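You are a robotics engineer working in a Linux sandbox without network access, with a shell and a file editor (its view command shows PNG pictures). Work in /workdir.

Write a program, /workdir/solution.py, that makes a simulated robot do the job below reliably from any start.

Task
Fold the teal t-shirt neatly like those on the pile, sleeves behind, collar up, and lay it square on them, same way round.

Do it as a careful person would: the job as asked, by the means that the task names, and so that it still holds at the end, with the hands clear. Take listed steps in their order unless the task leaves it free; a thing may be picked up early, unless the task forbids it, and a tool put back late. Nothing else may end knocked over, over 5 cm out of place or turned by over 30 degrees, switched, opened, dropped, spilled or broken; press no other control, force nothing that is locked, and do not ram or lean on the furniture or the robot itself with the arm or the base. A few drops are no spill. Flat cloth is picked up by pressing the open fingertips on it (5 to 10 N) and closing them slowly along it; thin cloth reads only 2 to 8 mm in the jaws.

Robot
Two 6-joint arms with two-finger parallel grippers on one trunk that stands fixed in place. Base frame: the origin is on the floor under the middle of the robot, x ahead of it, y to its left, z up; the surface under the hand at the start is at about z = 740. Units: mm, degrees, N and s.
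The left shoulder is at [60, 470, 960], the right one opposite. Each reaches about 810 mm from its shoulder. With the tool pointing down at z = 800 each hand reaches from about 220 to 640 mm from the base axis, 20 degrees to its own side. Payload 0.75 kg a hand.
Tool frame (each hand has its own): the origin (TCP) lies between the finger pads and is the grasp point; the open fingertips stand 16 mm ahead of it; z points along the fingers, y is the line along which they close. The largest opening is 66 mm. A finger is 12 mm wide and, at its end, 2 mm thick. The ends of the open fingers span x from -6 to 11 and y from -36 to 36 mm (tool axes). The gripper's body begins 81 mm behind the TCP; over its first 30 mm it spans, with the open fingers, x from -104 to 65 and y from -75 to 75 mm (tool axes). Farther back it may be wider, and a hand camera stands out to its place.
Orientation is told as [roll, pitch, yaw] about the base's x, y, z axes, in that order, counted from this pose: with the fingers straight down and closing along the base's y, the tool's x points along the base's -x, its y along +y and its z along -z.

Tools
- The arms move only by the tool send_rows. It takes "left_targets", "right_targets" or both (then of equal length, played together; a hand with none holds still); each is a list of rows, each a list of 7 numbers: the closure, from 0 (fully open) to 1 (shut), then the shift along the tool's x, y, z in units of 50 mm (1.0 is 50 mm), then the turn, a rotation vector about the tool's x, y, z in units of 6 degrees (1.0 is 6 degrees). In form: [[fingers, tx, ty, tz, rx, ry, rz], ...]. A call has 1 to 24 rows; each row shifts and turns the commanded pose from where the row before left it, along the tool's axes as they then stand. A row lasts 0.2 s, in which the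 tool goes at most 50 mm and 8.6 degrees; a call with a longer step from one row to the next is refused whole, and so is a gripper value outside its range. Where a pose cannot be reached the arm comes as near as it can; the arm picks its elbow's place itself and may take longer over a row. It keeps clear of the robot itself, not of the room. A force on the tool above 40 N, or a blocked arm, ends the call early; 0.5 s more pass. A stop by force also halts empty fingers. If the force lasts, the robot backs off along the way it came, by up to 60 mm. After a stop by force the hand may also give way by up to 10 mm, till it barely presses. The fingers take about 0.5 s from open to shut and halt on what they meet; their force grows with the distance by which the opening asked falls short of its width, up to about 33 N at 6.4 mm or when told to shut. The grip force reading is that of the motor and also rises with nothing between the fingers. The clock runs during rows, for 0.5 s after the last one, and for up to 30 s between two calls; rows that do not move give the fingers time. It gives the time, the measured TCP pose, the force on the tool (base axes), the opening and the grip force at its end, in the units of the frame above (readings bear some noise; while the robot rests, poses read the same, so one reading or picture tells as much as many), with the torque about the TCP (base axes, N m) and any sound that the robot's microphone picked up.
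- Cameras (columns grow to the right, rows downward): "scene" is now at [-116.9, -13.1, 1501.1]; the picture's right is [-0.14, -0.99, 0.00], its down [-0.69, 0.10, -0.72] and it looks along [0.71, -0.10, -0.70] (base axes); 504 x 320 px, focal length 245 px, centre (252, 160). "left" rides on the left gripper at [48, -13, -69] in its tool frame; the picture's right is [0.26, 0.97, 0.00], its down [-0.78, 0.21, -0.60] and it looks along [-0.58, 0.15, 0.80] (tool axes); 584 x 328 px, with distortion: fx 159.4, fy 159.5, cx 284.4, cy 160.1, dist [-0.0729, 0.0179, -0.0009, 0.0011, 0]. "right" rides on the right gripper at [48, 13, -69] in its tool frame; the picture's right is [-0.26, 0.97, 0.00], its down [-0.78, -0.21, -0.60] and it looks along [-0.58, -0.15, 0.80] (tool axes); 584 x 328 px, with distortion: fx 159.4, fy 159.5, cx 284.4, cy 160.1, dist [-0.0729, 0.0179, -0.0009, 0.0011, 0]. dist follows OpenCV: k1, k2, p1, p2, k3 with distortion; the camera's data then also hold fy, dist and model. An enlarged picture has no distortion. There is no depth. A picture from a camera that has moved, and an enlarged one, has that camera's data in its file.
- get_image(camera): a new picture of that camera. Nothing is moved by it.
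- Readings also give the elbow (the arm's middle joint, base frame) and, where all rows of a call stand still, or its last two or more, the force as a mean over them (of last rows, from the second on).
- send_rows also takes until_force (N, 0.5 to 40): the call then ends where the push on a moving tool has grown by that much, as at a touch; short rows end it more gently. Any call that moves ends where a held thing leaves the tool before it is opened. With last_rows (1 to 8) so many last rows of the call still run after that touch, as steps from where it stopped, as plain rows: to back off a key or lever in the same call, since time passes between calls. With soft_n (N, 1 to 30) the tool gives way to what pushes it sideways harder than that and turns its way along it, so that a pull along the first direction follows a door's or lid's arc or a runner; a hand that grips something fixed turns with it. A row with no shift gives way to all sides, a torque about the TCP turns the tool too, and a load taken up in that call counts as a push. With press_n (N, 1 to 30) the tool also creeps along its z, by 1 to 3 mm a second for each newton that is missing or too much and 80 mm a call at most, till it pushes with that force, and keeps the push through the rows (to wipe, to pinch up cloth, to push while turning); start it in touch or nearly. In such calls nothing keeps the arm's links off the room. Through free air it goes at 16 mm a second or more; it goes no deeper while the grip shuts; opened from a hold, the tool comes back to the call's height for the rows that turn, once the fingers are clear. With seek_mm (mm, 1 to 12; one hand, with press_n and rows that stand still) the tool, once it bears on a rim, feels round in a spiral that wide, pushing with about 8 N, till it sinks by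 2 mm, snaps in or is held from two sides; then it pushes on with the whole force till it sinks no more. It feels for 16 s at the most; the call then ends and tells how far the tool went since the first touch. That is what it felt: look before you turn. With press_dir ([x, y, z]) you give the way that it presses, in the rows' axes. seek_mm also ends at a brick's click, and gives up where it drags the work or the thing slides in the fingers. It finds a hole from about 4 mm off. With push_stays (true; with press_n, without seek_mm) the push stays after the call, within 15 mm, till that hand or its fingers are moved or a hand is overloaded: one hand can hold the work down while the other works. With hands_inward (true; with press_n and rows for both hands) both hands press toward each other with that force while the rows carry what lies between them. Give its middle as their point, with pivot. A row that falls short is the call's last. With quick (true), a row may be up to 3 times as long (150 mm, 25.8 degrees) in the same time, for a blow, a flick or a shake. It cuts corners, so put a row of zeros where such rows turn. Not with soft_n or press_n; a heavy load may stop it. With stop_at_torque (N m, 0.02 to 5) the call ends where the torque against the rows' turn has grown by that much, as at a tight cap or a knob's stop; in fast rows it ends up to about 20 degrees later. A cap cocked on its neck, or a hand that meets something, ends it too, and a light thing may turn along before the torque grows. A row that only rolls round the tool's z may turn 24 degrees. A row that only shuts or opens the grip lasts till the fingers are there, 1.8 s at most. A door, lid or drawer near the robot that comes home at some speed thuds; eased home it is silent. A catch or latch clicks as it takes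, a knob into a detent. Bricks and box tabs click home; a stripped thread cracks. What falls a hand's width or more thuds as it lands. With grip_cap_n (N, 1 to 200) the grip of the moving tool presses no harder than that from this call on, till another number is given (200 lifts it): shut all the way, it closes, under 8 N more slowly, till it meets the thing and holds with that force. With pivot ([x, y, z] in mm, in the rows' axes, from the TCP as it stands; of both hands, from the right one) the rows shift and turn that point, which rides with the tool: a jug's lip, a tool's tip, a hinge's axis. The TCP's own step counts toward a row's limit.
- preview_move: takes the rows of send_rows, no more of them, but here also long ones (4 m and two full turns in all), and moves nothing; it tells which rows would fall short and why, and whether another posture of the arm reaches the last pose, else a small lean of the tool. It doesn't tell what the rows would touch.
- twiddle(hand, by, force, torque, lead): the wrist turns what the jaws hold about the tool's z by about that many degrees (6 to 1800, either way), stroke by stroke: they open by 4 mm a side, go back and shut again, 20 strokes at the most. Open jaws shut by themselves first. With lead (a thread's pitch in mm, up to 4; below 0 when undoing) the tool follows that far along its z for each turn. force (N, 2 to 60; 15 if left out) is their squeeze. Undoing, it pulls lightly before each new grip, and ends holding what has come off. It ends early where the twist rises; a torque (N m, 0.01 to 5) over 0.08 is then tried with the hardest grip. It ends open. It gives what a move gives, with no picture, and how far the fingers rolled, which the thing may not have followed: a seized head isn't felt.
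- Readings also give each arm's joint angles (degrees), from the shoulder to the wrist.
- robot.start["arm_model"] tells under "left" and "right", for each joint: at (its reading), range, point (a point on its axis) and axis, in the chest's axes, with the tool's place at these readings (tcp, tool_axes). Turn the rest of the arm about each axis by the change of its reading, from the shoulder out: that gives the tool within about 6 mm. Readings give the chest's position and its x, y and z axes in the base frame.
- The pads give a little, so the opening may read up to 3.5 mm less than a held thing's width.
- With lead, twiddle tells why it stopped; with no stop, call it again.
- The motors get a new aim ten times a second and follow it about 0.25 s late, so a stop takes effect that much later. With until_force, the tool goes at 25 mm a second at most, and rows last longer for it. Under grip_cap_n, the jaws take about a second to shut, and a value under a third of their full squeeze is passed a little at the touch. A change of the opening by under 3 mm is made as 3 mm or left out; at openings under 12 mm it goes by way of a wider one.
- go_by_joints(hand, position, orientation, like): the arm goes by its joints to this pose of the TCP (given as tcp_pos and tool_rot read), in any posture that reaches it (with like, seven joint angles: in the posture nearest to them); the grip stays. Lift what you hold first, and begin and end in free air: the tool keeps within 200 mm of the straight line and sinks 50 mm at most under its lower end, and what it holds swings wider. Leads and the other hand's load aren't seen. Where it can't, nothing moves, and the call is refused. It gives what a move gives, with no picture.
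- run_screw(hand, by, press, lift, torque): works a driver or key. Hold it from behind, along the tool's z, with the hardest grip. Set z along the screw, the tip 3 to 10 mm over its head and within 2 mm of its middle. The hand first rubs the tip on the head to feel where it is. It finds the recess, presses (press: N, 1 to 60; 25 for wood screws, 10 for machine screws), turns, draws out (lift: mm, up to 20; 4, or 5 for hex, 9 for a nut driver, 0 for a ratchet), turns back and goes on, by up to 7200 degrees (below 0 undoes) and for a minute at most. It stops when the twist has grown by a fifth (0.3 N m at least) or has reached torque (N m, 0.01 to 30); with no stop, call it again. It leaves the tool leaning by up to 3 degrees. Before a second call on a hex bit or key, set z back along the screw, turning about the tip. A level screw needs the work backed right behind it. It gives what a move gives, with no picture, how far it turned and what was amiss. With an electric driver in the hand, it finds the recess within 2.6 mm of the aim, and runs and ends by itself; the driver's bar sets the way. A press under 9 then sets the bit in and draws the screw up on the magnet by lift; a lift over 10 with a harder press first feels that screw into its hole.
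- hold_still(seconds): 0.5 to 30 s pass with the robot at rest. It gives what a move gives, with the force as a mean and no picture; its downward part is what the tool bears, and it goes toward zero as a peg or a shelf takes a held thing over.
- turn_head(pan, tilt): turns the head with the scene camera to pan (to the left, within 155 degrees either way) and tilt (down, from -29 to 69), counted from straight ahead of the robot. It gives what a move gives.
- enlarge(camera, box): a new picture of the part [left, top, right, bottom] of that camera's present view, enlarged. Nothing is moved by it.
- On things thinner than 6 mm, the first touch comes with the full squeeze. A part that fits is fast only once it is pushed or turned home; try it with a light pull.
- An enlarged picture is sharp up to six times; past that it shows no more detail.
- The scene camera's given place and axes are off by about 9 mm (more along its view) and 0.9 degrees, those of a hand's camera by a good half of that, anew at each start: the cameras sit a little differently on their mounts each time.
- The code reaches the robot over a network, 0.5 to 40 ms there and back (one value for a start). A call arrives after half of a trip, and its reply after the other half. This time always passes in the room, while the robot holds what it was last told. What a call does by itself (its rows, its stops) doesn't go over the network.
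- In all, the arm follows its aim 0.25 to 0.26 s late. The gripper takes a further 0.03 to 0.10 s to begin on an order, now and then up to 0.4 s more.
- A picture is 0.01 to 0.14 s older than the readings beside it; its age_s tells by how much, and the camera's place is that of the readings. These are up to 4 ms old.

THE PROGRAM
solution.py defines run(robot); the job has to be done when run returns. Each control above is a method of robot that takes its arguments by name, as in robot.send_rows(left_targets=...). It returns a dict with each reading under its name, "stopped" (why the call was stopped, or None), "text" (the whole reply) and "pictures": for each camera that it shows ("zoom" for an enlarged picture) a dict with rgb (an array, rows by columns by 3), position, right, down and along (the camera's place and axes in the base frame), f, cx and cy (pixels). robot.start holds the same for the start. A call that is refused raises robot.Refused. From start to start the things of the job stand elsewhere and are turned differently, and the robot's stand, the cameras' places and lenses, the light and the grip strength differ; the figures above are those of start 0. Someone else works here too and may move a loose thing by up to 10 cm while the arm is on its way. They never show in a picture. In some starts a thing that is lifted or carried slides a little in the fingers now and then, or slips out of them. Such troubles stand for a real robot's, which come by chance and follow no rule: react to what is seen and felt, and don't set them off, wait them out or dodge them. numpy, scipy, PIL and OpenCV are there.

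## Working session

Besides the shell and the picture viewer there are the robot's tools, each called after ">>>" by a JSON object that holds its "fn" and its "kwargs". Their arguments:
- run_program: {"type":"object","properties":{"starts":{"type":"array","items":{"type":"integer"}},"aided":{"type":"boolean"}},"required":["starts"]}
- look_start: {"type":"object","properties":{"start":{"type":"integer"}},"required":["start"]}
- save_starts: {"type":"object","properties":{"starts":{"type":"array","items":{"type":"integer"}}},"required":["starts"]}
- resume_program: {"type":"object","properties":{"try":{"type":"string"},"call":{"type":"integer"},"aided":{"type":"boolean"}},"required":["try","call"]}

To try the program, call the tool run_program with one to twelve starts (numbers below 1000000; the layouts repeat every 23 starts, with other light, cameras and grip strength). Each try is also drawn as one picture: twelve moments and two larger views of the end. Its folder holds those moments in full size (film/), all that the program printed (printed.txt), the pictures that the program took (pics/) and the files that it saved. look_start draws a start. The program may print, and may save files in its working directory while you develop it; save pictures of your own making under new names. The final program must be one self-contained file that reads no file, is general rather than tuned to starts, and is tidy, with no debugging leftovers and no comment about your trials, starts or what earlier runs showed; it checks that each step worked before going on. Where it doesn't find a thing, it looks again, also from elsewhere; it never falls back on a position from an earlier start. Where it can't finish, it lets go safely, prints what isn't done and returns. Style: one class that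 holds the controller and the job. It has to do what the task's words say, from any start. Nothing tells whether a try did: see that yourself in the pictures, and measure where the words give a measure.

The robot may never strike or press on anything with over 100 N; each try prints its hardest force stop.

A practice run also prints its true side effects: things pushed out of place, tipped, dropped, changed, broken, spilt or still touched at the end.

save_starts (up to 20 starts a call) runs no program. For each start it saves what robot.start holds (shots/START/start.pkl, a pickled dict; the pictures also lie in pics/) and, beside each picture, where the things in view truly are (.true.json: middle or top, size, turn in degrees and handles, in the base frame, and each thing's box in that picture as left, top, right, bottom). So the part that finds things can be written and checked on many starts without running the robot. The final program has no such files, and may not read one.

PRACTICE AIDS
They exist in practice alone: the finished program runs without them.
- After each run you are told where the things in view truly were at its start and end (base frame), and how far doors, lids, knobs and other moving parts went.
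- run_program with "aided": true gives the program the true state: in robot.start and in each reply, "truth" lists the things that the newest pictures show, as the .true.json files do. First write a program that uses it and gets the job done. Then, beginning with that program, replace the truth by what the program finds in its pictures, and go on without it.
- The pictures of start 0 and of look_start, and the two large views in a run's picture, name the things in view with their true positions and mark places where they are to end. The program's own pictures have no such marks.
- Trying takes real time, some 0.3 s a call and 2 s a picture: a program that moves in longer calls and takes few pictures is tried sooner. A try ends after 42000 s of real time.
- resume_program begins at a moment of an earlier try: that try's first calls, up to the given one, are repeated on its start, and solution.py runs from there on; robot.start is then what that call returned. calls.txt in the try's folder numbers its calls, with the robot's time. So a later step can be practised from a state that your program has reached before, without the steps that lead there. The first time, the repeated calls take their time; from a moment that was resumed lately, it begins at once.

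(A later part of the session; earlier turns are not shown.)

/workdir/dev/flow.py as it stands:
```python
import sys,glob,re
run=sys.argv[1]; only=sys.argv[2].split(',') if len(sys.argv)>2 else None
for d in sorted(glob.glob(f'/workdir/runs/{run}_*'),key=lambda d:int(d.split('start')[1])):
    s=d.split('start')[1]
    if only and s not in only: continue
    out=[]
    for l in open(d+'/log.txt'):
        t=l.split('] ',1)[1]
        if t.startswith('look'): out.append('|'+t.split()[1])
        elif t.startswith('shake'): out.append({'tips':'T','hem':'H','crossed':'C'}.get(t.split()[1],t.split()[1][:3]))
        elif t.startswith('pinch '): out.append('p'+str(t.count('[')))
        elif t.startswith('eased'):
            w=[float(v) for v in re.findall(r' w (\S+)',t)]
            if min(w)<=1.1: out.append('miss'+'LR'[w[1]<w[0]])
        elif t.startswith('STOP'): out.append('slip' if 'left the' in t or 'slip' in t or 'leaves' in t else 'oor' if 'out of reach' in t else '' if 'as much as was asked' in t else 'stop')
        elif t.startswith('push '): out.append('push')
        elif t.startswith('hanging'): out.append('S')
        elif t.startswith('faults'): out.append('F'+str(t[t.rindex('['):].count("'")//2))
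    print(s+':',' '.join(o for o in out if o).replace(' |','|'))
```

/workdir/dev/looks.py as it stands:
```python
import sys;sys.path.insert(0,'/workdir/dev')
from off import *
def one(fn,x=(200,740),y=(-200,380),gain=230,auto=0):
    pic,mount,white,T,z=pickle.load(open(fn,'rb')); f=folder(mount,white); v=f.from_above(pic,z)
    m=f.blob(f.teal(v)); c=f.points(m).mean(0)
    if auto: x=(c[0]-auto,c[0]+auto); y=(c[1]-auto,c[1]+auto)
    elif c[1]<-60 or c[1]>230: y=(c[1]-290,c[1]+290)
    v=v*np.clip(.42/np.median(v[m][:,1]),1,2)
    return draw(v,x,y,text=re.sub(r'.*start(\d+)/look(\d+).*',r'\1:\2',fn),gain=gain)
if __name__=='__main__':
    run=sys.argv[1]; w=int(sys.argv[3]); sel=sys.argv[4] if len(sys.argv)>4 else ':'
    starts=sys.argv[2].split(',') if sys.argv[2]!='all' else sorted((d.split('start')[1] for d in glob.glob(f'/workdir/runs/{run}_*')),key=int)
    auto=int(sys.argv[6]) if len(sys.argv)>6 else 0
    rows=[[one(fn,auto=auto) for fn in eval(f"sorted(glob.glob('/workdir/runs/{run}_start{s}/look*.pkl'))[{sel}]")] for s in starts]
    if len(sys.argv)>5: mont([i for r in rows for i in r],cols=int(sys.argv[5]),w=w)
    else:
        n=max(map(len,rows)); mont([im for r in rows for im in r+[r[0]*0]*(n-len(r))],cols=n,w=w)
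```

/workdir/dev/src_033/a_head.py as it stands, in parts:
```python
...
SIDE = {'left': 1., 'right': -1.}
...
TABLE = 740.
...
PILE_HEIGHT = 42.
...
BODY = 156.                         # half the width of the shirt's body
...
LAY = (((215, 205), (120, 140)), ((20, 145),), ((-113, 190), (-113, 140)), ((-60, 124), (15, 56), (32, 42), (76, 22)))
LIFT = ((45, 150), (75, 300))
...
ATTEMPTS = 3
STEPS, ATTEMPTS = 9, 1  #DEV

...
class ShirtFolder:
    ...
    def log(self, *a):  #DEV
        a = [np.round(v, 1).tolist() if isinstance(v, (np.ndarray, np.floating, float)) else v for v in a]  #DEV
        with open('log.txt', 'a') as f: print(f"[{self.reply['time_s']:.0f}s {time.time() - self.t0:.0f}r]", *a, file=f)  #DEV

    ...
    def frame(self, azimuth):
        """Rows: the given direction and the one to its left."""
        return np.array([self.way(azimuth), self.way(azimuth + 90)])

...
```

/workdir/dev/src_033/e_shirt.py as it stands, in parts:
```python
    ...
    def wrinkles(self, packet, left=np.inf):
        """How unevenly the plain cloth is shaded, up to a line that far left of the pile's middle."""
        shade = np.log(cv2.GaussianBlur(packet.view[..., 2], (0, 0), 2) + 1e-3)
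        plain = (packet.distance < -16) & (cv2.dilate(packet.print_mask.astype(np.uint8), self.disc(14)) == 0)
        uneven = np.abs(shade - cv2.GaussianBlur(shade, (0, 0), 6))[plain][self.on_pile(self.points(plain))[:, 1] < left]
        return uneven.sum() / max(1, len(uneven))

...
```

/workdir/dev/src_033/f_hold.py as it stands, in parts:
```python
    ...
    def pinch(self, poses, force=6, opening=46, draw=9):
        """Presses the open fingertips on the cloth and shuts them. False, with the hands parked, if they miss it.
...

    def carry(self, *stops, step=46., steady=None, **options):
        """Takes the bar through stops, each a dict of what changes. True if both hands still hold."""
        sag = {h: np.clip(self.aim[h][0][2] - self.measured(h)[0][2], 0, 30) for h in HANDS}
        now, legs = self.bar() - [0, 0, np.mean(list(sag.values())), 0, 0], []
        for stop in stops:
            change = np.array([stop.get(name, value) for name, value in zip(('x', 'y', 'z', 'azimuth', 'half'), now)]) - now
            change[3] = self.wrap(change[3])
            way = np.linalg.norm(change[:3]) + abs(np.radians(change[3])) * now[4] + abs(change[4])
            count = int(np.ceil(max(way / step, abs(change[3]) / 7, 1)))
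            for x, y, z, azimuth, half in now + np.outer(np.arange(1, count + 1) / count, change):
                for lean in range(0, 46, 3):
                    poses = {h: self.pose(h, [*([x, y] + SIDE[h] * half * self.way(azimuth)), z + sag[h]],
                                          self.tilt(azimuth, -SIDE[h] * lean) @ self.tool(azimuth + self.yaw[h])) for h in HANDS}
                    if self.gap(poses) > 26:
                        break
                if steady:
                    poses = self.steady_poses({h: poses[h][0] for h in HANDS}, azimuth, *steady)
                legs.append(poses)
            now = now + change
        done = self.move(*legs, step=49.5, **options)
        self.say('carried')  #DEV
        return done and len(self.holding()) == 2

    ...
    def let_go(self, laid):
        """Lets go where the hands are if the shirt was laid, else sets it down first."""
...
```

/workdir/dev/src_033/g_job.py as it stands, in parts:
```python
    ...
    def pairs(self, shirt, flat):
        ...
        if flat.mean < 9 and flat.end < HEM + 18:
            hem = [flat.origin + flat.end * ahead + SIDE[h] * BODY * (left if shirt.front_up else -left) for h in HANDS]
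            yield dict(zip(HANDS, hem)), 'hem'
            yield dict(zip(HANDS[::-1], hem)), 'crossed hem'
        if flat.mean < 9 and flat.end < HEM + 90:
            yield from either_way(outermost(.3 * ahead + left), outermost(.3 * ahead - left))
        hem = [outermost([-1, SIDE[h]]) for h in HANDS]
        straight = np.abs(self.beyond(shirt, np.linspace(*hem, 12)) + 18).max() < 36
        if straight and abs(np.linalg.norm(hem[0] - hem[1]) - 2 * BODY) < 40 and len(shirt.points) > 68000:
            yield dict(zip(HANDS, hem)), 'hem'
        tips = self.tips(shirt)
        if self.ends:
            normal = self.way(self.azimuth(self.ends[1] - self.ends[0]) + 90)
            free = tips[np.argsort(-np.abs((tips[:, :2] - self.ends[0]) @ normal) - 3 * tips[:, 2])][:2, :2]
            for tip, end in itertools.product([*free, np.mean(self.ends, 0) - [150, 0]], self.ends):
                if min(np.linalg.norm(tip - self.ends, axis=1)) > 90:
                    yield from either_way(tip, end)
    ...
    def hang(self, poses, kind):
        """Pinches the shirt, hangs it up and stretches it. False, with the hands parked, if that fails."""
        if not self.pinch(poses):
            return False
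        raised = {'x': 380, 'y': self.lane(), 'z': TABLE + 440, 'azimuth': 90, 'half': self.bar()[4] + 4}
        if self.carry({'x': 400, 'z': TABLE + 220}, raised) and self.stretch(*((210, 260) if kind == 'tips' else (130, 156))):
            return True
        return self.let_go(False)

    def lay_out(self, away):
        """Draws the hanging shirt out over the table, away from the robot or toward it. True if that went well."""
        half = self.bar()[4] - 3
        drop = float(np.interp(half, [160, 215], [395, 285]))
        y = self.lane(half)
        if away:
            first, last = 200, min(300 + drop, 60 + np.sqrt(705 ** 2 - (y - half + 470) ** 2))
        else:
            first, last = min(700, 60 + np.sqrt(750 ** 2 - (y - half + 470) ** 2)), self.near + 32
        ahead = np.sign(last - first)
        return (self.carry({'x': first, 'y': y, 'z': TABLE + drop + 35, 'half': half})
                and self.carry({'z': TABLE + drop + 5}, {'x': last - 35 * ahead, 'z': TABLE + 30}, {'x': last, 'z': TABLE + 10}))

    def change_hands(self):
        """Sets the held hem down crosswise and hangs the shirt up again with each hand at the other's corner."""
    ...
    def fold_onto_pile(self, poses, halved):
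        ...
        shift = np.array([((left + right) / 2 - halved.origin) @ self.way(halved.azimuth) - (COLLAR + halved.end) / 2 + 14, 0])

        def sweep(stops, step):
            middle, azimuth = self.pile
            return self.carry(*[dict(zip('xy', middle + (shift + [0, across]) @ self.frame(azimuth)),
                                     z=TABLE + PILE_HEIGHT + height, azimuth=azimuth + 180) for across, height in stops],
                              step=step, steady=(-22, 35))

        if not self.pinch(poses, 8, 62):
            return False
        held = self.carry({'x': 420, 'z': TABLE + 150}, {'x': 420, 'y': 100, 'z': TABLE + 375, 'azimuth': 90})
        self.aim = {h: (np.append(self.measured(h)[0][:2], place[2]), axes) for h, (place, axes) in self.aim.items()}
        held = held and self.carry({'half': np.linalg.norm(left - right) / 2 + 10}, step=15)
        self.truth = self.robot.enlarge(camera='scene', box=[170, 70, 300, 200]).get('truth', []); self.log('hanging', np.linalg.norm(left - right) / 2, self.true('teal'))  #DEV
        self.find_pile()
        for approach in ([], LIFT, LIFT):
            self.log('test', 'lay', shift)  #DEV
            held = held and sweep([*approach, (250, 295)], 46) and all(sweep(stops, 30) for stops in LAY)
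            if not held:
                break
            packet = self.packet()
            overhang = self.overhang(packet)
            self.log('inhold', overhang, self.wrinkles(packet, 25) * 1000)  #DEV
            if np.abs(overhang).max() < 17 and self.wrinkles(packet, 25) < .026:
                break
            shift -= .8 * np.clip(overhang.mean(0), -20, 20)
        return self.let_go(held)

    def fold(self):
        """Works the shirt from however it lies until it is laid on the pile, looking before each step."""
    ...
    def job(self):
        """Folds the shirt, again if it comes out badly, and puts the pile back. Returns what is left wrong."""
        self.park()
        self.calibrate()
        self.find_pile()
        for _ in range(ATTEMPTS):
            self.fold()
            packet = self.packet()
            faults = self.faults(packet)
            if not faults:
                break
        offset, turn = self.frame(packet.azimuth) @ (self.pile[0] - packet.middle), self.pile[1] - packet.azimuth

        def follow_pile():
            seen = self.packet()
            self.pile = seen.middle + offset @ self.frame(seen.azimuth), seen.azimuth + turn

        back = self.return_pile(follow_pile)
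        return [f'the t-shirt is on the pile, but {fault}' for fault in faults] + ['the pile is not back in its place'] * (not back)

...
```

```bash
cd /workdir && python - <<'E'
import re
p='dev/src/g_job.py'; s=open(p).read()
s=s.replace("(210, 260) if kind == 'tips' else (130, 156)","(210, 260) if kind == 'tips' else (130, 149)")
s=s.replace("{'x': last, 'z': TABLE + 10}))\n\n    def change","{'x': last, 'z': TABLE + 10, 'half': half - 6}))\n\n    def change")
s=s.replace("- 2 * BODY) < 40 and len","- 2 * BODY) < 40 + 40 * shirt.front_up and len")
old=s[s.index("        def sweep(stops, step):"):s.index("        if not self.pinch(poses, 8, 62)")]
new='''        def sweep(stops, step):
            middle, azimuth = self.pile
            return self.carry(*[dict(zip('xy', middle + (shift + [tuck * min(1, (height - 22) / 118), across]) @ self.frame(azimuth)),
                                     z=TABLE + PILE_HEIGHT + height, azimuth=azimuth + 180) for across, height in stops],
                              step=step, steady=(-22, 35), slope=slope)

'''
s=s.replace(old,new)
old=s[s.index("        for approach in ([], LIFT, LIFT):"):s.index("        return self.let_go(held)\n\n    def fold(self)")]
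new='''        for approach, (tuck, slope) in zip(([], *[LIFT] * 9), ((0, 0), (14, 0), (0, -16), (26, 0), (0, 0), (10, -10))):
            self.log('test', f'{tuck}/{slope}', shift)  #DEV
            held = held and sweep([*approach, (250, 295)], 46) and all(sweep(stops, 30) for stops in LAY)
            if not held:
                break
            packet = self.packet()
            overhang = self.overhang(packet)
            self.log('inhold', overhang, self.wrinkles(packet, 25) * 1000)  #DEV
'''
s=s.replace(old,new)
s=s.replace("        offset, turn = self.frame(packet.azimuth)","        return faults  #DEV\n        offset, turn = self.frame(packet.azimuth)")
open(p,'w').write(s)
p='dev/src/f_hold.py'; s=open(p).read()
s=s.replace("steady=None, **options","steady=None, slope=0, **options")
s=s.replace("z + sag[h]],","z + sag[h] + SIDE[h] * slope / 2 * np.clip((z - TABLE - PILE_HEIGHT - 22) / 100, 0, 1)],")
open(p,'w').write(s)
p='dev/src/a_head.py'; s=open(p).read()
s=s.replace("STEPS, ATTEMPTS = 9, 1","STEPS, ATTEMPTS = 7, 1")
open(p,'w').write(s)
E
diff -r dev/src dev/src_033; sh dev/build.sh; python dev/mock2.py | tail -5
```

```text
diff -r dev/src/a_head.py dev/src_033/a_head.py
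51c51
< STEPS, ATTEMPTS = 7, 1  #DEV
---
> STEPS, ATTEMPTS = 9, 1  #DEV
diff -r dev/src/f_hold.py dev/src_033/f_hold.py
61c61
<     def carry(self, *stops, step=46., steady=None, slope=0, **options):
---
>     def carry(self, *stops, step=46., steady=None, **options):
72c72
<                     poses = {h: self.pose(h, [*([x, y] + SIDE[h] * half * self.way(azimuth)), z + sag[h] + SIDE[h] * slope / 2 * np.clip((z - TABLE - PILE_HEIGHT - 22) / 100, 0, 1)],
---
>                     poses = {h: self.pose(h, [*([x, y] + SIDE[h] * half * self.way(azimuth)), z + sag[h]],
diff -r dev/src/g_job.py dev/src_033/g_job.py
24c24
<         if straight and abs(np.linalg.norm(hem[0] - hem[1]) - 2 * BODY) < 40 + 40 * shirt.front_up and len(shirt.points) > 68000:
---
>         if straight and abs(np.linalg.norm(hem[0] - hem[1]) - 2 * BODY) < 40 and len(shirt.points) > 68000:
72c72
<         if self.carry({'x': 400, 'z': TABLE + 220}, raised) and self.stretch(*((210, 260) if kind == 'tips' else (130, 149))):
---
>         if self.carry({'x': 400, 'z': TABLE + 220}, raised) and self.stretch(*((210, 260) if kind == 'tips' else (130, 156))):
87c87
<                 and self.carry({'z': TABLE + drop + 5}, {'x': last - 35 * ahead, 'z': TABLE + 30}, {'x': last, 'z': TABLE + 10, 'half': half - 6}))
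---
>                 and self.carry({'z': TABLE + drop + 5}, {'x': last - 35 * ahead, 'z': TABLE + 30}, {'x': last, 'z': TABLE + 10}))
162c162
<             return self.carry(*[dict(zip('xy', middle + (shift + [tuck * min(1, (height - 22) / 118), across]) @ self.frame(azimuth)),
---
>             return self.carry(*[dict(zip('xy', middle + (shift + [0, across]) @ self.frame(azimuth)),
164c164
<                               step=step, steady=(-22, 35), slope=slope)
---
>                               step=step, steady=(-22, 35))
173,174c173,174
<         for approach, (tuck, slope) in zip(([], *[LIFT] * 9), ((0, 0), (14, 0), (0, -16), (26, 0), (0, 0), (10, -10))):
<             self.log('test', f'{tuck}/{slope}', shift)  #DEV
---
>         for approach in ([], LIFT, LIFT):
>             self.log('test', 'lay', shift)  #DEV
180a181,183
>             if np.abs(overhang).max() < 17 and self.wrinkles(packet, 25) < .026:
>                 break
>             shift -= .8 * np.clip(overhang.mean(0), -20, 20)
214d216
<         return faults  #DEV
953 solution.py
[274] faults [224.0, 209.0] edges [[-17.0, -20.0], [-18.0, 4.0]] fill 84.0 out 10.0 wr
Not done: it is wrinkled
None
time 274.2 calls 142
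3.5021824836730957
```

>>> {"fn": "run_program", "kwargs": {"starts": [0,1,3,4,5,6,8,9,10,13,15,16], "aided": true}}

```text
start 0: the program ran to its end; ended at 227 s after 154 calls; force stops 0; side effects: crew pile was pushed out of place; picture: runs/034_start0/film.png
truly, at the start (base frame, mm): teal crew t-shirt middle [446.0, 159.0, 768.0], its own corners (two of the hem, then the upper outer ends) [[381.0, 168.0, 742.0], [421.0, 85.0, 742.0], [455.0, 63.0, 741.0], [391.0, 234.0, 741.0]], the middle of its top edge [547.0, 152.0, 742.0], 21% lying open; folded red crew t-shirt middle [342.0, -359.0, 771.0], turned -90.0 degrees; folded blue crew t-shirt middle [353.0, -367.0, 750.0], turned -92.0 degrees
truly, at the end (base frame, mm): teal crew t-shirt middle [378.0, -207.0, 793.0], its own corners (two of the hem, then the upper outer ends) [[485.0, -234.0, 783.0], [449.0, -229.0, 783.0], [392.0, -151.0, 783.0], [400.0, -257.0, 793.0]], the middle of its top edge [478.0, -261.0, 786.0], 28% lying open
Not done: a part sticks out

start 1: the program ran to its end; ended at 233 s after 152 calls; force stops 1, the hardest at 42 N; side effects: crew pile was pushed out of place; picture: runs/034_start1/film.png
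truly, at the start (base frame, mm): teal crew t-shirt middle [426.0, 18.0, 768.0], its own corners (two of the hem, then the upper outer ends) [[361.0, 27.0, 742.0], [400.0, -55.0, 742.0], [434.0, -78.0, 741.0], [371.0, 94.0, 741.0]], the middle of its top edge [527.0, 10.0, 742.0], 20% lying open; folded red crew t-shirt middle [323.0, -269.0, 771.0], turned -105.0 degrees; folded blue crew t-shirt middle [330.0, -280.0, 750.0], turned -108.0 degrees
truly, at the end (base frame, mm): teal crew t-shirt middle [340.0, -177.0, 796.0], its own corners (two of the hem, then the upper outer ends) [[428.0, -183.0, 783.0], [413.0, -199.0, 794.0], [393.0, -141.0, 782.0], [362.0, -223.0, 801.0]], the middle of its top edge [449.0, -198.0, 783.0], 27% lying open

start 3: the program ran to its end; ended at 228 s after 153 calls; force stops 0; side effects: crew pile was pushed out of place; picture: runs/034_start3/film.png
truly, at the start (base frame, mm): teal crew t-shirt middle [345.0, 20.0, 768.0], its own corners (two of the hem, then the upper outer ends) [[280.0, 32.0, 742.0], [317.0, -52.0, 742.0], [350.0, -76.0, 741.0], [293.0, 98.0, 741.0]], the middle of its top edge [446.0, 10.0, 742.0], 21% lying open; folded red crew t-shirt middle [407.0, -271.0, 771.0], turned -69.0 degrees; folded blue crew t-shirt middle [420.0, -273.0, 750.0], turned -72.0 degrees
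truly, at the end (base frame, mm): teal crew t-shirt middle [394.0, -154.0, 795.0], its own corners (two of the hem, then the upper outer ends) [[499.0, -117.0, 783.0], [448.0, -158.0, 787.0], [431.0, -103.0, 783.0], [440.0, -193.0, 798.0]], the middle of its top edge [506.0, -138.0, 786.0], 28% lying open

start 4: the program ran to its end; ended at 239 s after 166 calls; force stops 0; side effects: none; picture: runs/034_start4/film.png
truly, at the start (base frame, mm): teal crew t-shirt middle [335.0, 49.0, 768.0], its own corners (two of the hem, then the upper outer ends) [[272.0, 66.0, 742.0], [301.0, -21.0, 742.0], [332.0, -48.0, 741.0], [290.0, 131.0, 741.0]], the middle of its top edge [435.0, 30.0, 742.0], 21% lying open; folded red crew t-shirt middle [453.0, -315.0, 771.0], turned -110.0 degrees; folded blue crew t-shirt middle [458.0, -323.0, 750.0], turned -113.0 degrees
truly, at the end (base frame, mm): teal crew t-shirt middle [505.0, 133.0, 748.0], its own corners (two of the hem, then the upper outer ends) [[584.0, 402.0, 755.0], [341.0, 278.0, 742.0], [420.0, -70.0, 742.0], [418.0, 123.0, 745.0]], the middle of its top edge [563.0, -45.0, 752.0], 59% lying open; folded red crew t-shirt middle [453.0, -323.0, 771.0], turned -111.0 degrees
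Not done: the t-shirt could not be folded

start 5: the program ran to its end; ended at 257 s after 157 calls; force stops 0; side effects: crew pile was pushed out of place; picture: runs/034_start5/film.png
truly, at the start (base frame, mm): teal crew t-shirt middle [416.0, 44.0, 768.0], its own corners (two of the hem, then the upper outer ends) [[351.0, 49.0, 742.0], [397.0, -31.0, 742.0], [432.0, -51.0, 741.0], [357.0, 116.0, 741.0]], the middle of its top edge [518.0, 44.0, 742.0], 21% lying open; folded red crew t-shirt middle [360.0, -413.0, 771.0], turned -90.0 degrees
truly, at the end (base frame, mm): teal crew t-shirt middle [420.0, -240.0, 795.0], its own corners (two of the hem, then the upper outer ends) [[542.0, -281.0, 783.0], [440.0, -263.0, 783.0], [415.0, -207.0, 783.0], [460.0, -270.0, 783.0]], the middle of its top edge [515.0, -325.0, 784.0], 31% lying open
Not done: its size is not that of the pile
Not done: its edges are off those of the pile
Not done: it is not square
Not done: a part sticks out
Not done: its front is not in the middle on top

start 6: the program ran to its end; ended at 237 s after 156 calls; force stops 0; side effects: crew pile was pushed out of place; picture: runs/034_start6/film.png
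truly, at the start (base frame, mm): teal crew t-shirt middle [325.0, 105.0, 768.0], its own corners (two of the hem, then the upper outer ends) [[267.0, 136.0, 742.0], [277.0, 45.0, 742.0], [301.0, 11.0, 741.0], [299.0, 195.0, 741.0]], the middle of its top edge [419.0, 64.0, 742.0], 20% lying open; folded red crew t-shirt middle [446.0, -388.0, 771.0], turned -72.0 degrees; folded blue crew t-shirt middle [459.0, -388.0, 750.0], turned -74.0 degrees
truly, at the end (base frame, mm): teal crew t-shirt middle [454.0, -192.0, 795.0], its own corners (two of the hem, then the upper outer ends) [[540.0, -216.0, 783.0], [502.0, -238.0, 787.0], [491.0, -163.0, 783.0], [488.0, -247.0, 792.0]], the middle of its top edge [564.0, -231.0, 784.0], 30% lying open

start 8: the program ran to its end; ended at 302 s after 199 calls; force stops 0; side effects: none; picture: runs/034_start8/film.png
truly, at the start (base frame, mm): teal crew t-shirt middle [411.0, 115.0, 768.0], its own corners (two of the hem, then the upper outer ends) [[346.0, 117.0, 742.0], [395.0, 39.0, 742.0], [431.0, 20.0, 741.0], [349.0, 184.0, 741.0]], the middle of its top edge [513.0, 119.0, 742.0], 20% lying open; folded red crew t-shirt middle [430.0, -385.0, 771.0], turned -101.0 degrees; folded blue crew t-shirt middle [438.0, -399.0, 750.0], turned -104.0 degrees
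truly, at the end (base frame, mm): teal crew t-shirt middle [498.0, 198.0, 753.0], its own corners (two of the hem, then the upper outer ends) [[632.0, 25.0, 742.0], [552.0, 202.0, 744.0], [449.0, 336.0, 746.0], [323.0, 164.0, 750.0]], the middle of its top edge [359.0, 256.0, 746.0], 53% lying open; folded red crew t-shirt middle [441.0, -394.0, 771.0], turned -97.0 degrees; folded blue crew t-shirt middle [452.0, -401.0, 750.0], turned -100.0 degrees
Not done: the t-shirt could not be folded

start 9: the program ran to its end; ended at 225 s after 153 calls; force stops 0; side effects: crew pile was pushed out of place; picture: runs/034_start9/film.png
truly, at the start (base frame, mm): teal crew t-shirt middle [484.0, 153.0, 768.0], its own corners (two of the hem, then the upper outer ends) [[420.0, 167.0, 742.0], [452.0, 82.0, 742.0], [485.0, 56.0, 741.0], [436.0, 233.0, 741.0]], the middle of its top edge [585.0, 137.0, 742.0], 20% lying open; folded red crew t-shirt middle [391.0, -245.0, 771.0], turned -83.0 degrees; folded blue crew t-shirt middle [404.0, -248.0, 750.0], turned -86.0 degrees
truly, at the end (base frame, mm): teal crew t-shirt middle [389.0, -133.0, 796.0], its own corners (two of the hem, then the upper outer ends) [[491.0, -104.0, 783.0], [448.0, -126.0, 788.0], [415.0, -84.0, 782.0], [427.0, -172.0, 796.0]], the middle of its top edge [503.0, -135.0, 783.0], 26% lying open
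Not done: its edges are off those of the pile
Not done: it is wrinkled

start 10: the program ran to its end; ended at 249 s after 166 calls; force stops 0; side effects: crew pile was pushed out of place; crew pile was pushed out of place; picture: runs/034_start10/film.png
truly, at the start (base frame, mm): teal crew t-shirt middle [557.0, 186.0, 768.0], its own corners (two of the hem, then the upper outer ends) [[498.0, 214.0, 742.0], [511.0, 123.0, 742.0], [537.0, 91.0, 741.0], [527.0, 274.0, 741.0]], the middle of its top edge [652.0, 149.0, 742.0], 21% lying open; folded red crew t-shirt middle [542.0, -304.0, 771.0], turned -103.0 degrees; folded blue crew t-shirt middle [550.0, -317.0, 750.0], turned -105.0 degrees
truly, at the end (base frame, mm): teal crew t-shirt middle [416.0, -235.0, 797.0], its own corners (two of the hem, then the upper outer ends) [[509.0, -288.0, 783.0], [466.0, -279.0, 787.0], [478.0, -200.0, 783.0], [430.0, -300.0, 801.0]], the middle of its top edge [500.0, -301.0, 792.0], 26% lying open; yellow wide-footed mug middle [3.0, 737.0, 772.0], turned 30.0 degrees
Not done: a part sticks out
Not done: it is wrinkled

start 13: the program ran to its end; ended at 284 s after 189 calls; force stops 0; side effects: none; picture: runs/034_start13/film.png
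truly, at the start (base frame, mm): teal crew t-shirt middle [439.0, 66.0, 768.0], its own corners (two of the hem, then the upper outer ends) [[384.0, 102.0, 742.0], [385.0, 10.0, 742.0], [406.0, -25.0, 741.0], [422.0, 158.0, 741.0]], the middle of its top edge [528.0, 16.0, 742.0], 20% lying open; folded red crew t-shirt middle [450.0, -357.0, 771.0], turned -115.0 degrees
truly, at the end (base frame, mm): teal crew t-shirt middle [578.0, 126.0, 756.0], its own corners (two of the hem, then the upper outer ends) [[623.0, -38.0, 746.0], [464.0, 187.0, 742.0], [613.0, 340.0, 744.0], [565.0, 14.0, 764.0]], the middle of its top edge [521.0, 101.0, 749.0], 29% lying open; folded red crew t-shirt middle [423.0, -342.0, 771.0], turned -104.0 degrees; folded blue crew t-shirt middle [422.0, -355.0, 750.0], turned -122.0 degrees
Not done: the t-shirt could not be folded

start 15: the program ran to its end; ended at 258 s after 170 calls; force stops 0; side effects: none; picture: runs/034_start15/film.png
truly, at the start (base frame, mm): teal crew t-shirt middle [349.0, 147.0, 768.0], its own corners (two of the hem, then the upper outer ends) [[284.0, 142.0, 742.0], [340.0, 70.0, 742.0], [378.0, 54.0, 741.0], [280.0, 209.0, 741.0]], the middle of its top edge [450.0, 161.0, 742.0], 21% lying open; folded red crew t-shirt middle [420.0, -285.0, 771.0], turned -60.0 degrees; folded blue crew t-shirt middle [432.0, -290.0, 750.0], turned -63.0 degrees
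truly, at the end (base frame, mm): teal crew t-shirt middle [404.0, 70.0, 745.0], its own corners (two of the hem, then the upper outer ends) [[247.0, 195.0, 747.0], [270.0, -91.0, 775.0], [514.0, -155.0, 741.0], [472.0, 298.0, 757.0]], the middle of its top edge [594.0, 90.0, 742.0], 83% lying open
Not done: the t-shirt could not be folded

start 16: the program ran to its end; ended at 235 s after 153 calls; force stops 0; side effects: crew pile was pushed out of place; picture: runs/034_start16/film.png
truly, at the start (base frame, mm): teal crew t-shirt middle [408.0, 39.0, 768.0], its own corners (two of the hem, then the upper outer ends) [[343.0, 39.0, 742.0], [395.0, -37.0, 742.0], [431.0, -55.0, 741.0], [343.0, 106.0, 741.0]], the middle of its top edge [510.0, 47.0, 742.0], 20% lying open; folded red crew t-shirt middle [383.0, -327.0, 771.0], turned -63.0 degrees; folded blue crew t-shirt middle [396.0, -332.0, 750.0], turned -65.0 degrees
truly, at the end (base frame, mm): teal crew t-shirt middle [318.0, -136.0, 794.0], its own corners (two of the hem, then the upper outer ends) [[280.0, -135.0, 800.0], [217.0, -66.0, 758.0], [391.0, -64.0, 782.0], [377.0, -190.0, 798.0]], the middle of its top edge [460.0, -152.0, 797.0], 29% lying open
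Not done: its size is not that of the pile
Not done: its edges are off those of the pile
Not done: it is not square
Not done: a part sticks out
Not done: it is wrinkled
Not done: its front is not in the middle on top
```

```bash
cd /workdir && python dev/flow.py 034; python dev/looks.py 034 4,8,13,15 270 :7
```

```text
0: |1 T p2|2 H p2|3 p2 oor|4 push|5 p2 S|6|7|8|9|10|11|12 F1
1: |1 T p2|2 H p2|3 p2 oor|4 push stop|5 p2 S|6|7|8|9|10|11|12 F0
3: |1 T p2|2 H p2|3 p2 oor|4 push|5 p2 S|6|7|8|9|10|11 oor|12 F0
4: |1 T p2|2 H p2|3 p2 oor|4 push|5 p2 S oor|6 T p2|7 T p2|8 push
5: |1 T p2|2 H p2|3 p2 oor|4 push|5 p2 S|6|7|8 oor|9|10|11|12 F5
6: |1 T p2|2 H p2|3 p2 oor|4 push|5 p2 S|6|7|8|9|10|11|12 F0
8: |1 T p2|2 H p2|3 p2 oor|4 push|5 p2 S|6|7|8 oor oor|9 oor oor|10|11 p1|12 T p2|13 push
9: |1 T p2|2 H p2|3 p2 oor|4 push|5 p2 S|6|7|8|9|10|11 oor|12 F2
10: |1 p1 missR|2 T p2|3 H p2|4 p2 oor|5 push|6 p2 S|7|8|9|10|11|12|13 F2
13: |1 T p2|2 H p2|3 p2 oor|4 push|5 p2 S oor|6 oor oor|7|8 p1|9 T p2|10 push push
15: |1 T p2|2 T p2|3 T p2|4 T p2|5 T p2|6 H p2|7 C p2|8 p2 oor
16: |1 T p2|2 H p2|3 p2 oor|4 push|5 p2 S|6|7|8|9|10|11 oor|12 F6
```

View /workdir/pics/a.png

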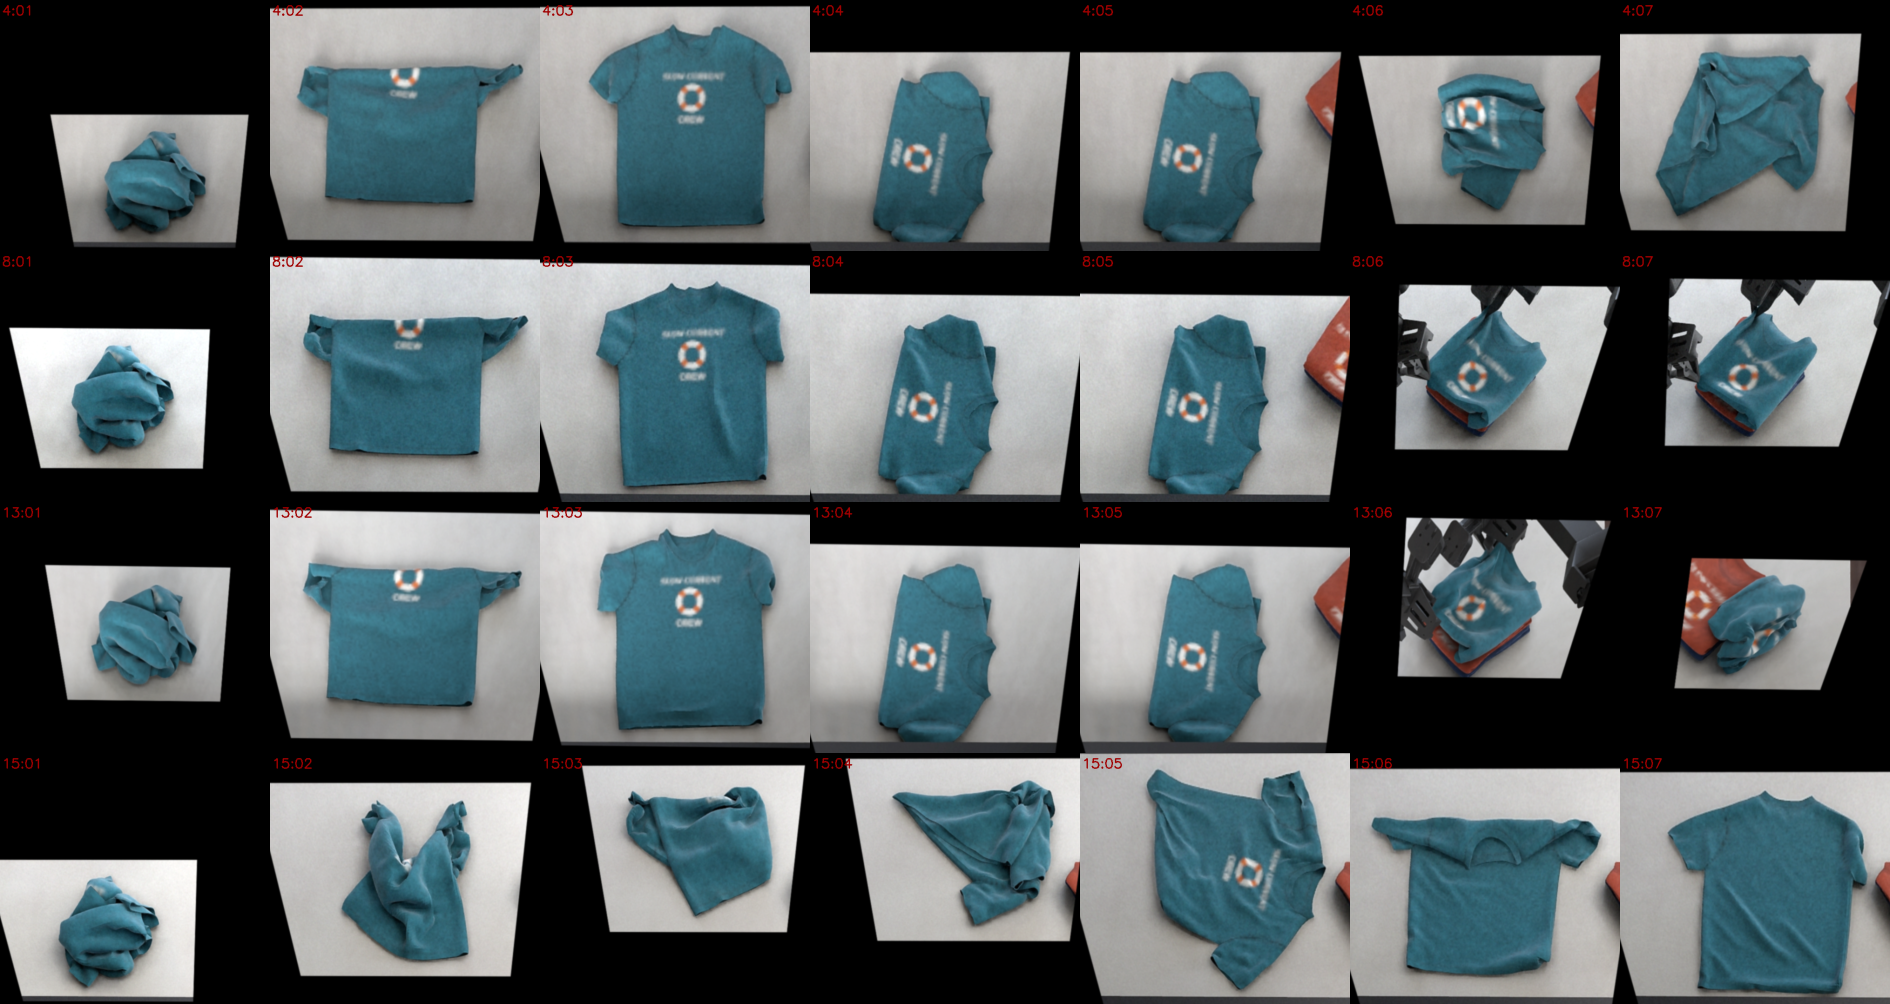

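```bash
cd /workdir && for s in 4 8 13 1; do echo == $s; grep -n "STOP\|\] test\|\] pile\|hanging" runs/034_start$s/log.txt | grep -v "the force on the tool changed by" | cut -c1-330 | tail -n +5 | head -16; done; echo == 15; sed -n 5,22p runs/034_start15/log.txt | cut -c1-230; grep -B3 -A3 "taut 100" runs/03[13]_start*/log.txt | cut -c1-250
```

```text
== 4
53:[104s 788r] pile [447.8, -314.0] -18.9 [221.0, 177.2] {'centre': [453.0, -315.0, 771.0], 'yaw': -110.0} None
61:[120s 806r] pile [513.4, -230.3] -49.2 [219.9, 185.3] None None
65:[120s 809r] pile [513.4, -230.3] -49.2 [219.9, 185.4] None None
73:[137s 1029r] hanging 80.0 {'centre': [417.0, 96.0, 1000.0], 'corners': [[457.0, 193.0, 1068.0], [382.0, 187.0, 896.0], [399.0, -29.0, 1075.0], [442.0, 7.0, 875.0]], 'top_z': 1121.0, 'own_corners': [[417.0, -5.0, 1059.0], [431.0, 4.0, 872.0], [398.0, 84.0, 784.0], [448.0, 67.0, 986.0]], 'lies_open': 0.1, 'neck': [411.0, -20.0,
74:[137s 1032r] pile [513.4, -230.3] -49.1 [220.0, 185.3] {'centre': [519.0, -232.0, 771.0], 'yaw': -139.0} {'centre': [518.0, -241.0, 750.0], 'yaw': -141.0}
75:[137s 1032r] test 0/0 [0.5, 0.0]
76:[145s 1149r] STOP  ['right hand out of reach, approached as far as the arm can: row 7 (row 7: the arm is stretched; short by 15.0 mm and 1.0 degrees)']
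82:[164s 1383r] pile [513.4, -230.4] -49.1 [220.0, 185.4] None None
101:[191s 1637r] pile [513.3, -230.4] -49.1 [220.1, 185.3] None None
122:[239s 1829r] pile [448.9, -321.9] -19.5 [220.8, 177.4] {'centre': [453.0, -323.0, 771.0], 'yaw': -111.0} None
== 8
53:[106s 875r] pile [422.8, -381.5] -10.1 [219.6, 178.5] {'centre': [430.0, -385.0, 771.0], 'yaw': -101.0} {'centre': [438.0, -399.0, 750.0], 'yaw': -104.0}
62:[124s 896r] pile [502.6, -222.4] -37.9 [219.1, 182.9] None None
66:[124s 899r] pile [502.5, -222.4] -37.9 [219.3, 183.1] None None
74:[140s 1090r] hanging 80.5 {'centre': [418.0, 91.0, 997.0], 'corners': [[432.0, 194.0, 1077.0], [372.0, 172.0, 864.0], [416.0, -38.0, 969.0], [455.0, 3.0, 871.0]], 'top_z': 1126.0, 'own_corners': [[428.0, -6.0, 1071.0], [446.0, -4.0, 868.0], [401.0, 68.0, 777.0], [453.0, 72.0, 999.0]], 'lies_open': 0.1, 'neck': [424.0, -23.0, 
75:[140s 1093r] pile [502.4, -222.5] -37.8 [219.1, 183.1] {'centre': [510.0, -227.0, 771.0], 'yaw': -127.0} {'centre': [513.0, -233.0, 750.0], 'yaw': -130.0}
76:[140s 1093r] test 0/0 [0.2, 0.0]
85:[159s 1433r] test 14/0 [0.2, 0.0]
94:[177s 1736r] test 0/-16 [0.2, 0.0]
103:[193s 1960r] test 26/0 [0.2, 0.0]
104:[200s 2105r] STOP  ['right hand out of reach, approached as far as the arm can: row 1 (row 1: the arm is stretched; short by 4.0 mm and 1.0 degrees)']
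109:[209s 2288r] STOP  ['left hand out of reach, approached as far as the arm can: row 1 (row 1: joint 2 at its end (1 is at the shoulder); short by 11.0 mm and 5.0 degrees)']
114:[209s 2291r] test 0/0 [0.2, 0.0]
115:[210s 2310r] STOP  ['left hand out of reach, approached as far as the arm can: row 1 (row 1: joint 2 at its end (1 is at the shoulder); short by 16.0 mm and 6.0 degrees)']
117:[212s 2349r] STOP  ['left hand out of reach, approached as far as the arm can: row 7 (row 7: the arm is stretched; short by 23.0 mm and 0.0 degrees)']
129:[247s 2744r] pile [505.9, -207.4] -32.9 [219.1, 182.3] None None
155:[302s 2947r] pile [434.3, -391.0] -5.8 [220.2, 177.7] {'centre': [441.0, -394.0, 771.0], 'yaw': -97.0} {'centre': [452.0, -401.0, 750.0], 'yaw': -100.0}
== 13
53:[105s 896r] pile [444.8, -347.4] -23.2 [216.5, 174.8] {'centre': [450.0, -357.0, 771.0], 'yaw': -115.0} {'centre': [455.0, -363.0, 750.0], 'yaw': -117.0}
62:[121s 915r] pile [518.9, -245.1] -48.0 [215.9, 182.3] None None
66:[121s 917r] pile [519.0, -245.1] -48.0 [215.7, 182.2] None None
74:[137s 1109r] hanging 79.0 {'centre': [422.0, 98.0, 997.0], 'corners': [[454.0, 192.0, 1089.0], [387.0, 189.0, 873.0], [419.0, -36.0, 977.0], [430.0, -31.0, 1086.0]], 'top_z': 1124.0, 'own_corners': [[429.0, -1.0, 1062.0], [444.0, 25.0, 855.0], [412.0, 74.0, 788.0], [460.0, 77.0, 995.0]], 'lies_open': 0.09, 'neck': [427.0, -20
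75:[137s 1112r] pile [519.1, -245.1] -48.0 [215.7, 182.2] {'centre': [526.0, -252.0, 771.0], 'yaw': -138.0} None
76:[137s 1112r] test 0/0 [0.6, 0.0]
77:[144s 1221r] STOP  ['right hand out of reach, approached as far as the arm can: row 5 (row 5: the arm is stretched; short by 8.0 mm and 0.0 degrees)']
86:[157s 1468r] test 14/0 [0.6, 0.0]
90:[176s 1783r] STOP  ['left hand out of reach, approached as far as the arm can: row 10 (row 10: joint 2 at its end (1 is at the shoulder); short by 14.0 mm and 6.0 degrees)']
92:[178s 1812r] STOP  ['left hand out of reach, approached as far as the arm can: row 8 (row 8: the arm is stretched; short by 42.0 mm and 0.0 degrees)']
104:[219s 2315r] pile [534.0, -214.8] -36.9 [215.8, 180.8] None None
129:[271s 2737r] pile [483.0, -328.2] -3.9 [217.7, 174.3] None None
136:[284s 2752r] pile [418.8, -333.6] -12.5 [215.6, 175.2] {'centre': [423.0, -342.0, 771.0], 'yaw': -104.0} {'centre': [422.0, -355.0, 750.0], 'yaw': -122.0}
== 1
53:[108s 879r] pile [321.3, -270.2] -13.1 [220.4, 178.2] None None
57:[116s 885r] STOP stopped in row 5 (right hand): the force on the tool passed its limit at 42 N (the readings are from after the []
62:[123s 895r] pile [337.2, -188.9] -7.0 [221.2, 178.5] None None
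66:[123s 897r] pile [337.3, -188.8] -7.1 [220.9, 178.4] None None
74:[140s 1092r] hanging 82.5 {'centre': [418.0, 100.0, 1002.0], 'corners': [[444.0, 191.0, 1066.0], [387.0, 195.0, 883.0], [408.0, -28.0, 1081.0], [440.0, -3.0, 1070.0]], 'top_z': 1123.0, 'own_corners': [[437.0, -3.0, 1047.0], [436.0, 20.0, 874.0], [398.0, 83.0, 787.0], [457.0, 71.0, 991.0]], 'lies_open': 0.09, 'neck': [415.0, -
75:[140s 1096r] pile [337.1, -187.8] -8.1 [219.8, 179.2] {'centre': [339.0, -188.0, 771.0], 'yaw': -99.0} {'centre': [348.0, -200.0, 750.0], 'yaw': -101.0}
76:[140s 1096r] test 0/0 [0.2, 0.0]
85:[157s 1407r] test 14/0 [0.2, 0.0]
94:[169s 1656r] test 0/-16 [0.2, 0.0]
103:[182s 1841r] test 26/0 [0.2, 0.0]
112:[194s 2066r] test 0/0 [0.2, 0.0]
121:[207s 2320r] test 10/-10 [0.2, 0.0]
== 15
[16s 21r] fit [384.6, 183.4, -127.0, -37.3] mean 18.799999237060547 [20, 20, 6, -2, 0, 0, -5, 5, 2, 12, 28] [56, 30, 10, -4, -1, -3, -5, -7, 3, 21, 44] [79, 89]
[16s 21r] fit [419.5, 171.6, 27.4, -156.6] mean 70.0 [101, 94, 94, 92, 78, 73, 82, 99, 110, 115, 114] [65, 51, 30, 14, 13, -7, -11, 2, 9, 8, 31] [99, 99, 87, 64, 50, 40, 36, 169, 147, 128, 102, 83, 65, 57]
[16s 23r] pile [416.1, -283.3] 31.4 [220.3, 178.5] None None
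[16s 23r] shake tips {'left': array([249.10006273, 197.58711926]), 'right': array([385.19729456,  46.92541038])} 0
[16s 23r] pinch [259.0, 194.0, -55.4, 9.0] [380.0, 60.0, -242.9, 24.0]
[22s 49r] near | l [258, 194, 747] err [-1, 3, -2] F [1, 0, 2] w 45.8 g 0 | r [379, 59, 748] err [-3, -4, -4] F [-4, -6, 6] w 45.5 g 0
[23s 71r] pressed | l [259, 193, 744] err [-1, 2, 2] F [-3, 4, 18] w 45.8 g 0 | r [380, 61, 748] err [-1, -3, 2] F [-4, -6, 9] w 45.5 g 0
[25s 94r] pinched | l [262, 193, 745] err [3, 2, 4] F [1, 1, 9] w 2.6 g 33 | r [382, 62, 747] err [-1, 1, 2] F [3, 3, 9] w 3.2 g 33
[26s 115r] eased | l [260, 194, 745] err [2, 2, 0] F [2, -1, 5] w 2.6 g 33 | r [381, 61, 748] err [-1, 1, -1] F [3, 3, 6] w 3.2 g 34
[29s 169r] carried | l [385, 152, 1164] err [5, -2, -16] F [0, 0, -2] w 2.3 g 33 | r [385, -31, 1159] err [5, 3, -22] F [0, 0, -2] w 2.6 g 33
[30s 187r] STOP stopped in row 1 (right hand): the force on the tool changed by as much as was asked; the commanded pose now l []
[30s 187r] carried | l [383, 157, 1167] err [0, 0, 0] F [-1, 1, -2] w 2.3 g 33 | r [384, -36, 1167] err [0, 0, 0] F [-3, -4, -5] w 2.6 g 33
[30s 187r] taut 96.3
[32s 203r] STOP stopped in row 1 (right hand): the force on the tool changed by as much as was asked; the commanded pose now l []
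[32s 203r] carried | l [383, 159, 1162] err [0, 0, 0] F [-4, 3, -4] w 2.3 g 33 | r [385, -38, 1160] err [0, 0, 0] F [-3, -4, -3] w 2.6 g 33
[32s 203r] taut 98.3
[33s 221r] carried | l [205, 153, 1167] err [5, -2, -21] F [2, -3, 1] w 2.3 g 33 | r [206, -29, 1165] err [6, 6, -26] F [2, 5, 3] w 2.6 g 33
[36s 275r] carried | l [618, 142, 754] err [3, -7, -18] F [1, 0, 1] w 2.3 g 33 | r [615, -25, 753] err [0, 5, -24] F [-6, -4, 2] w 2.6 g 33
runs/031_start3/log.txt-[33s 218r] taut 97.3
runs/031_start3/log.txt-[34s 234r] STOP stopped in row 2 (right hand): the force on the tool changed by as much as was asked; the commanded pose now l []
runs/031_start3/log.txt-[34s 234r] carried | l [382, 162, 1164] err [0, 0, 0] F [-4, 3, -5] w 3.6 g 23 | r [384, -38, 1161] err [0, 0, 0] F [-2, -4, -4] w 4.2 g 11
runs/031_start3/log.txt:[34s 234r] taut 100.3
runs/031_start3/log.txt-[35s 252r] carried | l [206, 153, 1168] err [6, -5, -18] F [0, -3, 2] w 3.6 g 23 | r [203, -30, 1164] err [3, 7, -25] F [1, 3, 0] w 4.2 g 10
runs/031_start3/log.txt-[39s 306r] carried | l [616, 152, 750] err [0, -6, -18] F [-6, 3, 1] w 3.6 g 24 | r [615, -27, 755] err [-2, 10, -20] F [-5, -4, 2] w 4.2 g 11
runs/031_start3/log.txt-[46s 347r] look 2 area 71403 print 5 {'centre': [483.0, 66.0, 758.0], 'corners': [[356.0, 224.0, 742.0], [320.0, -66.0, 746.0], [624.0, -44.0, 757.0], [635.0, 164.0, 747.0]], 'top_z': 811.0, 'own_corners': [[356.0, 224.0, 742.
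--
runs/033_start15/log.txt-[31s 243r] taut 98.7
runs/033_start15/log.txt-[32s 262r] STOP stopped in row 1 (right hand): the force on the tool changed by as much as was asked; the commanded pose now l []
runs/033_start15/log.txt-[32s 262r] carried | l [383, 161, 1160] err [0, 0, 0] F [-3, 3, -3] w 3.5 g 4 | r [382, -40, 1161] err [0, 0, 0] F [-4, -4, -4] w 2.6 g 33
runs/033_start15/log.txt:[32s 262r] taut 100.7
runs/033_start15/log.txt-[33s 285r] carried | l [205, 154, 1168] err [5, -4, -22] F [0, -2, 2] w 3.5 g 4 | r [204, -33, 1165] err [4, 5, -25] F [1, 5, 3] w 2.6 g 33
runs/033_start15/log.txt-[37s 355r] carried | l [618, 154, 752] err [1, -4, -20] F [-4, 2, 1] w 3.5 g 4 | r [616, -31, 754] err [-1, 7, -21] F [-5, -4, 1] w 2.6 g 33
runs/033_start15/log.txt-[45s 421r] look 2 area 72500 print 10 {'centre': [479.0, 70.0, 756.0], 'corners': [[594.0, 197.0, 748.0], [348.0, 241.0, 747.0], [323.0, -69.0, 750.0], [629.0, -41.0, 750.0]], 'top_z': 806.0, 'own_corners': [[348.0, 241.0, 74
```

```bash
cd /workdir && python dev/tests.py 034 0,1,3,5,6,8,9,10,16 10/-10
```

```text
(no output)
```

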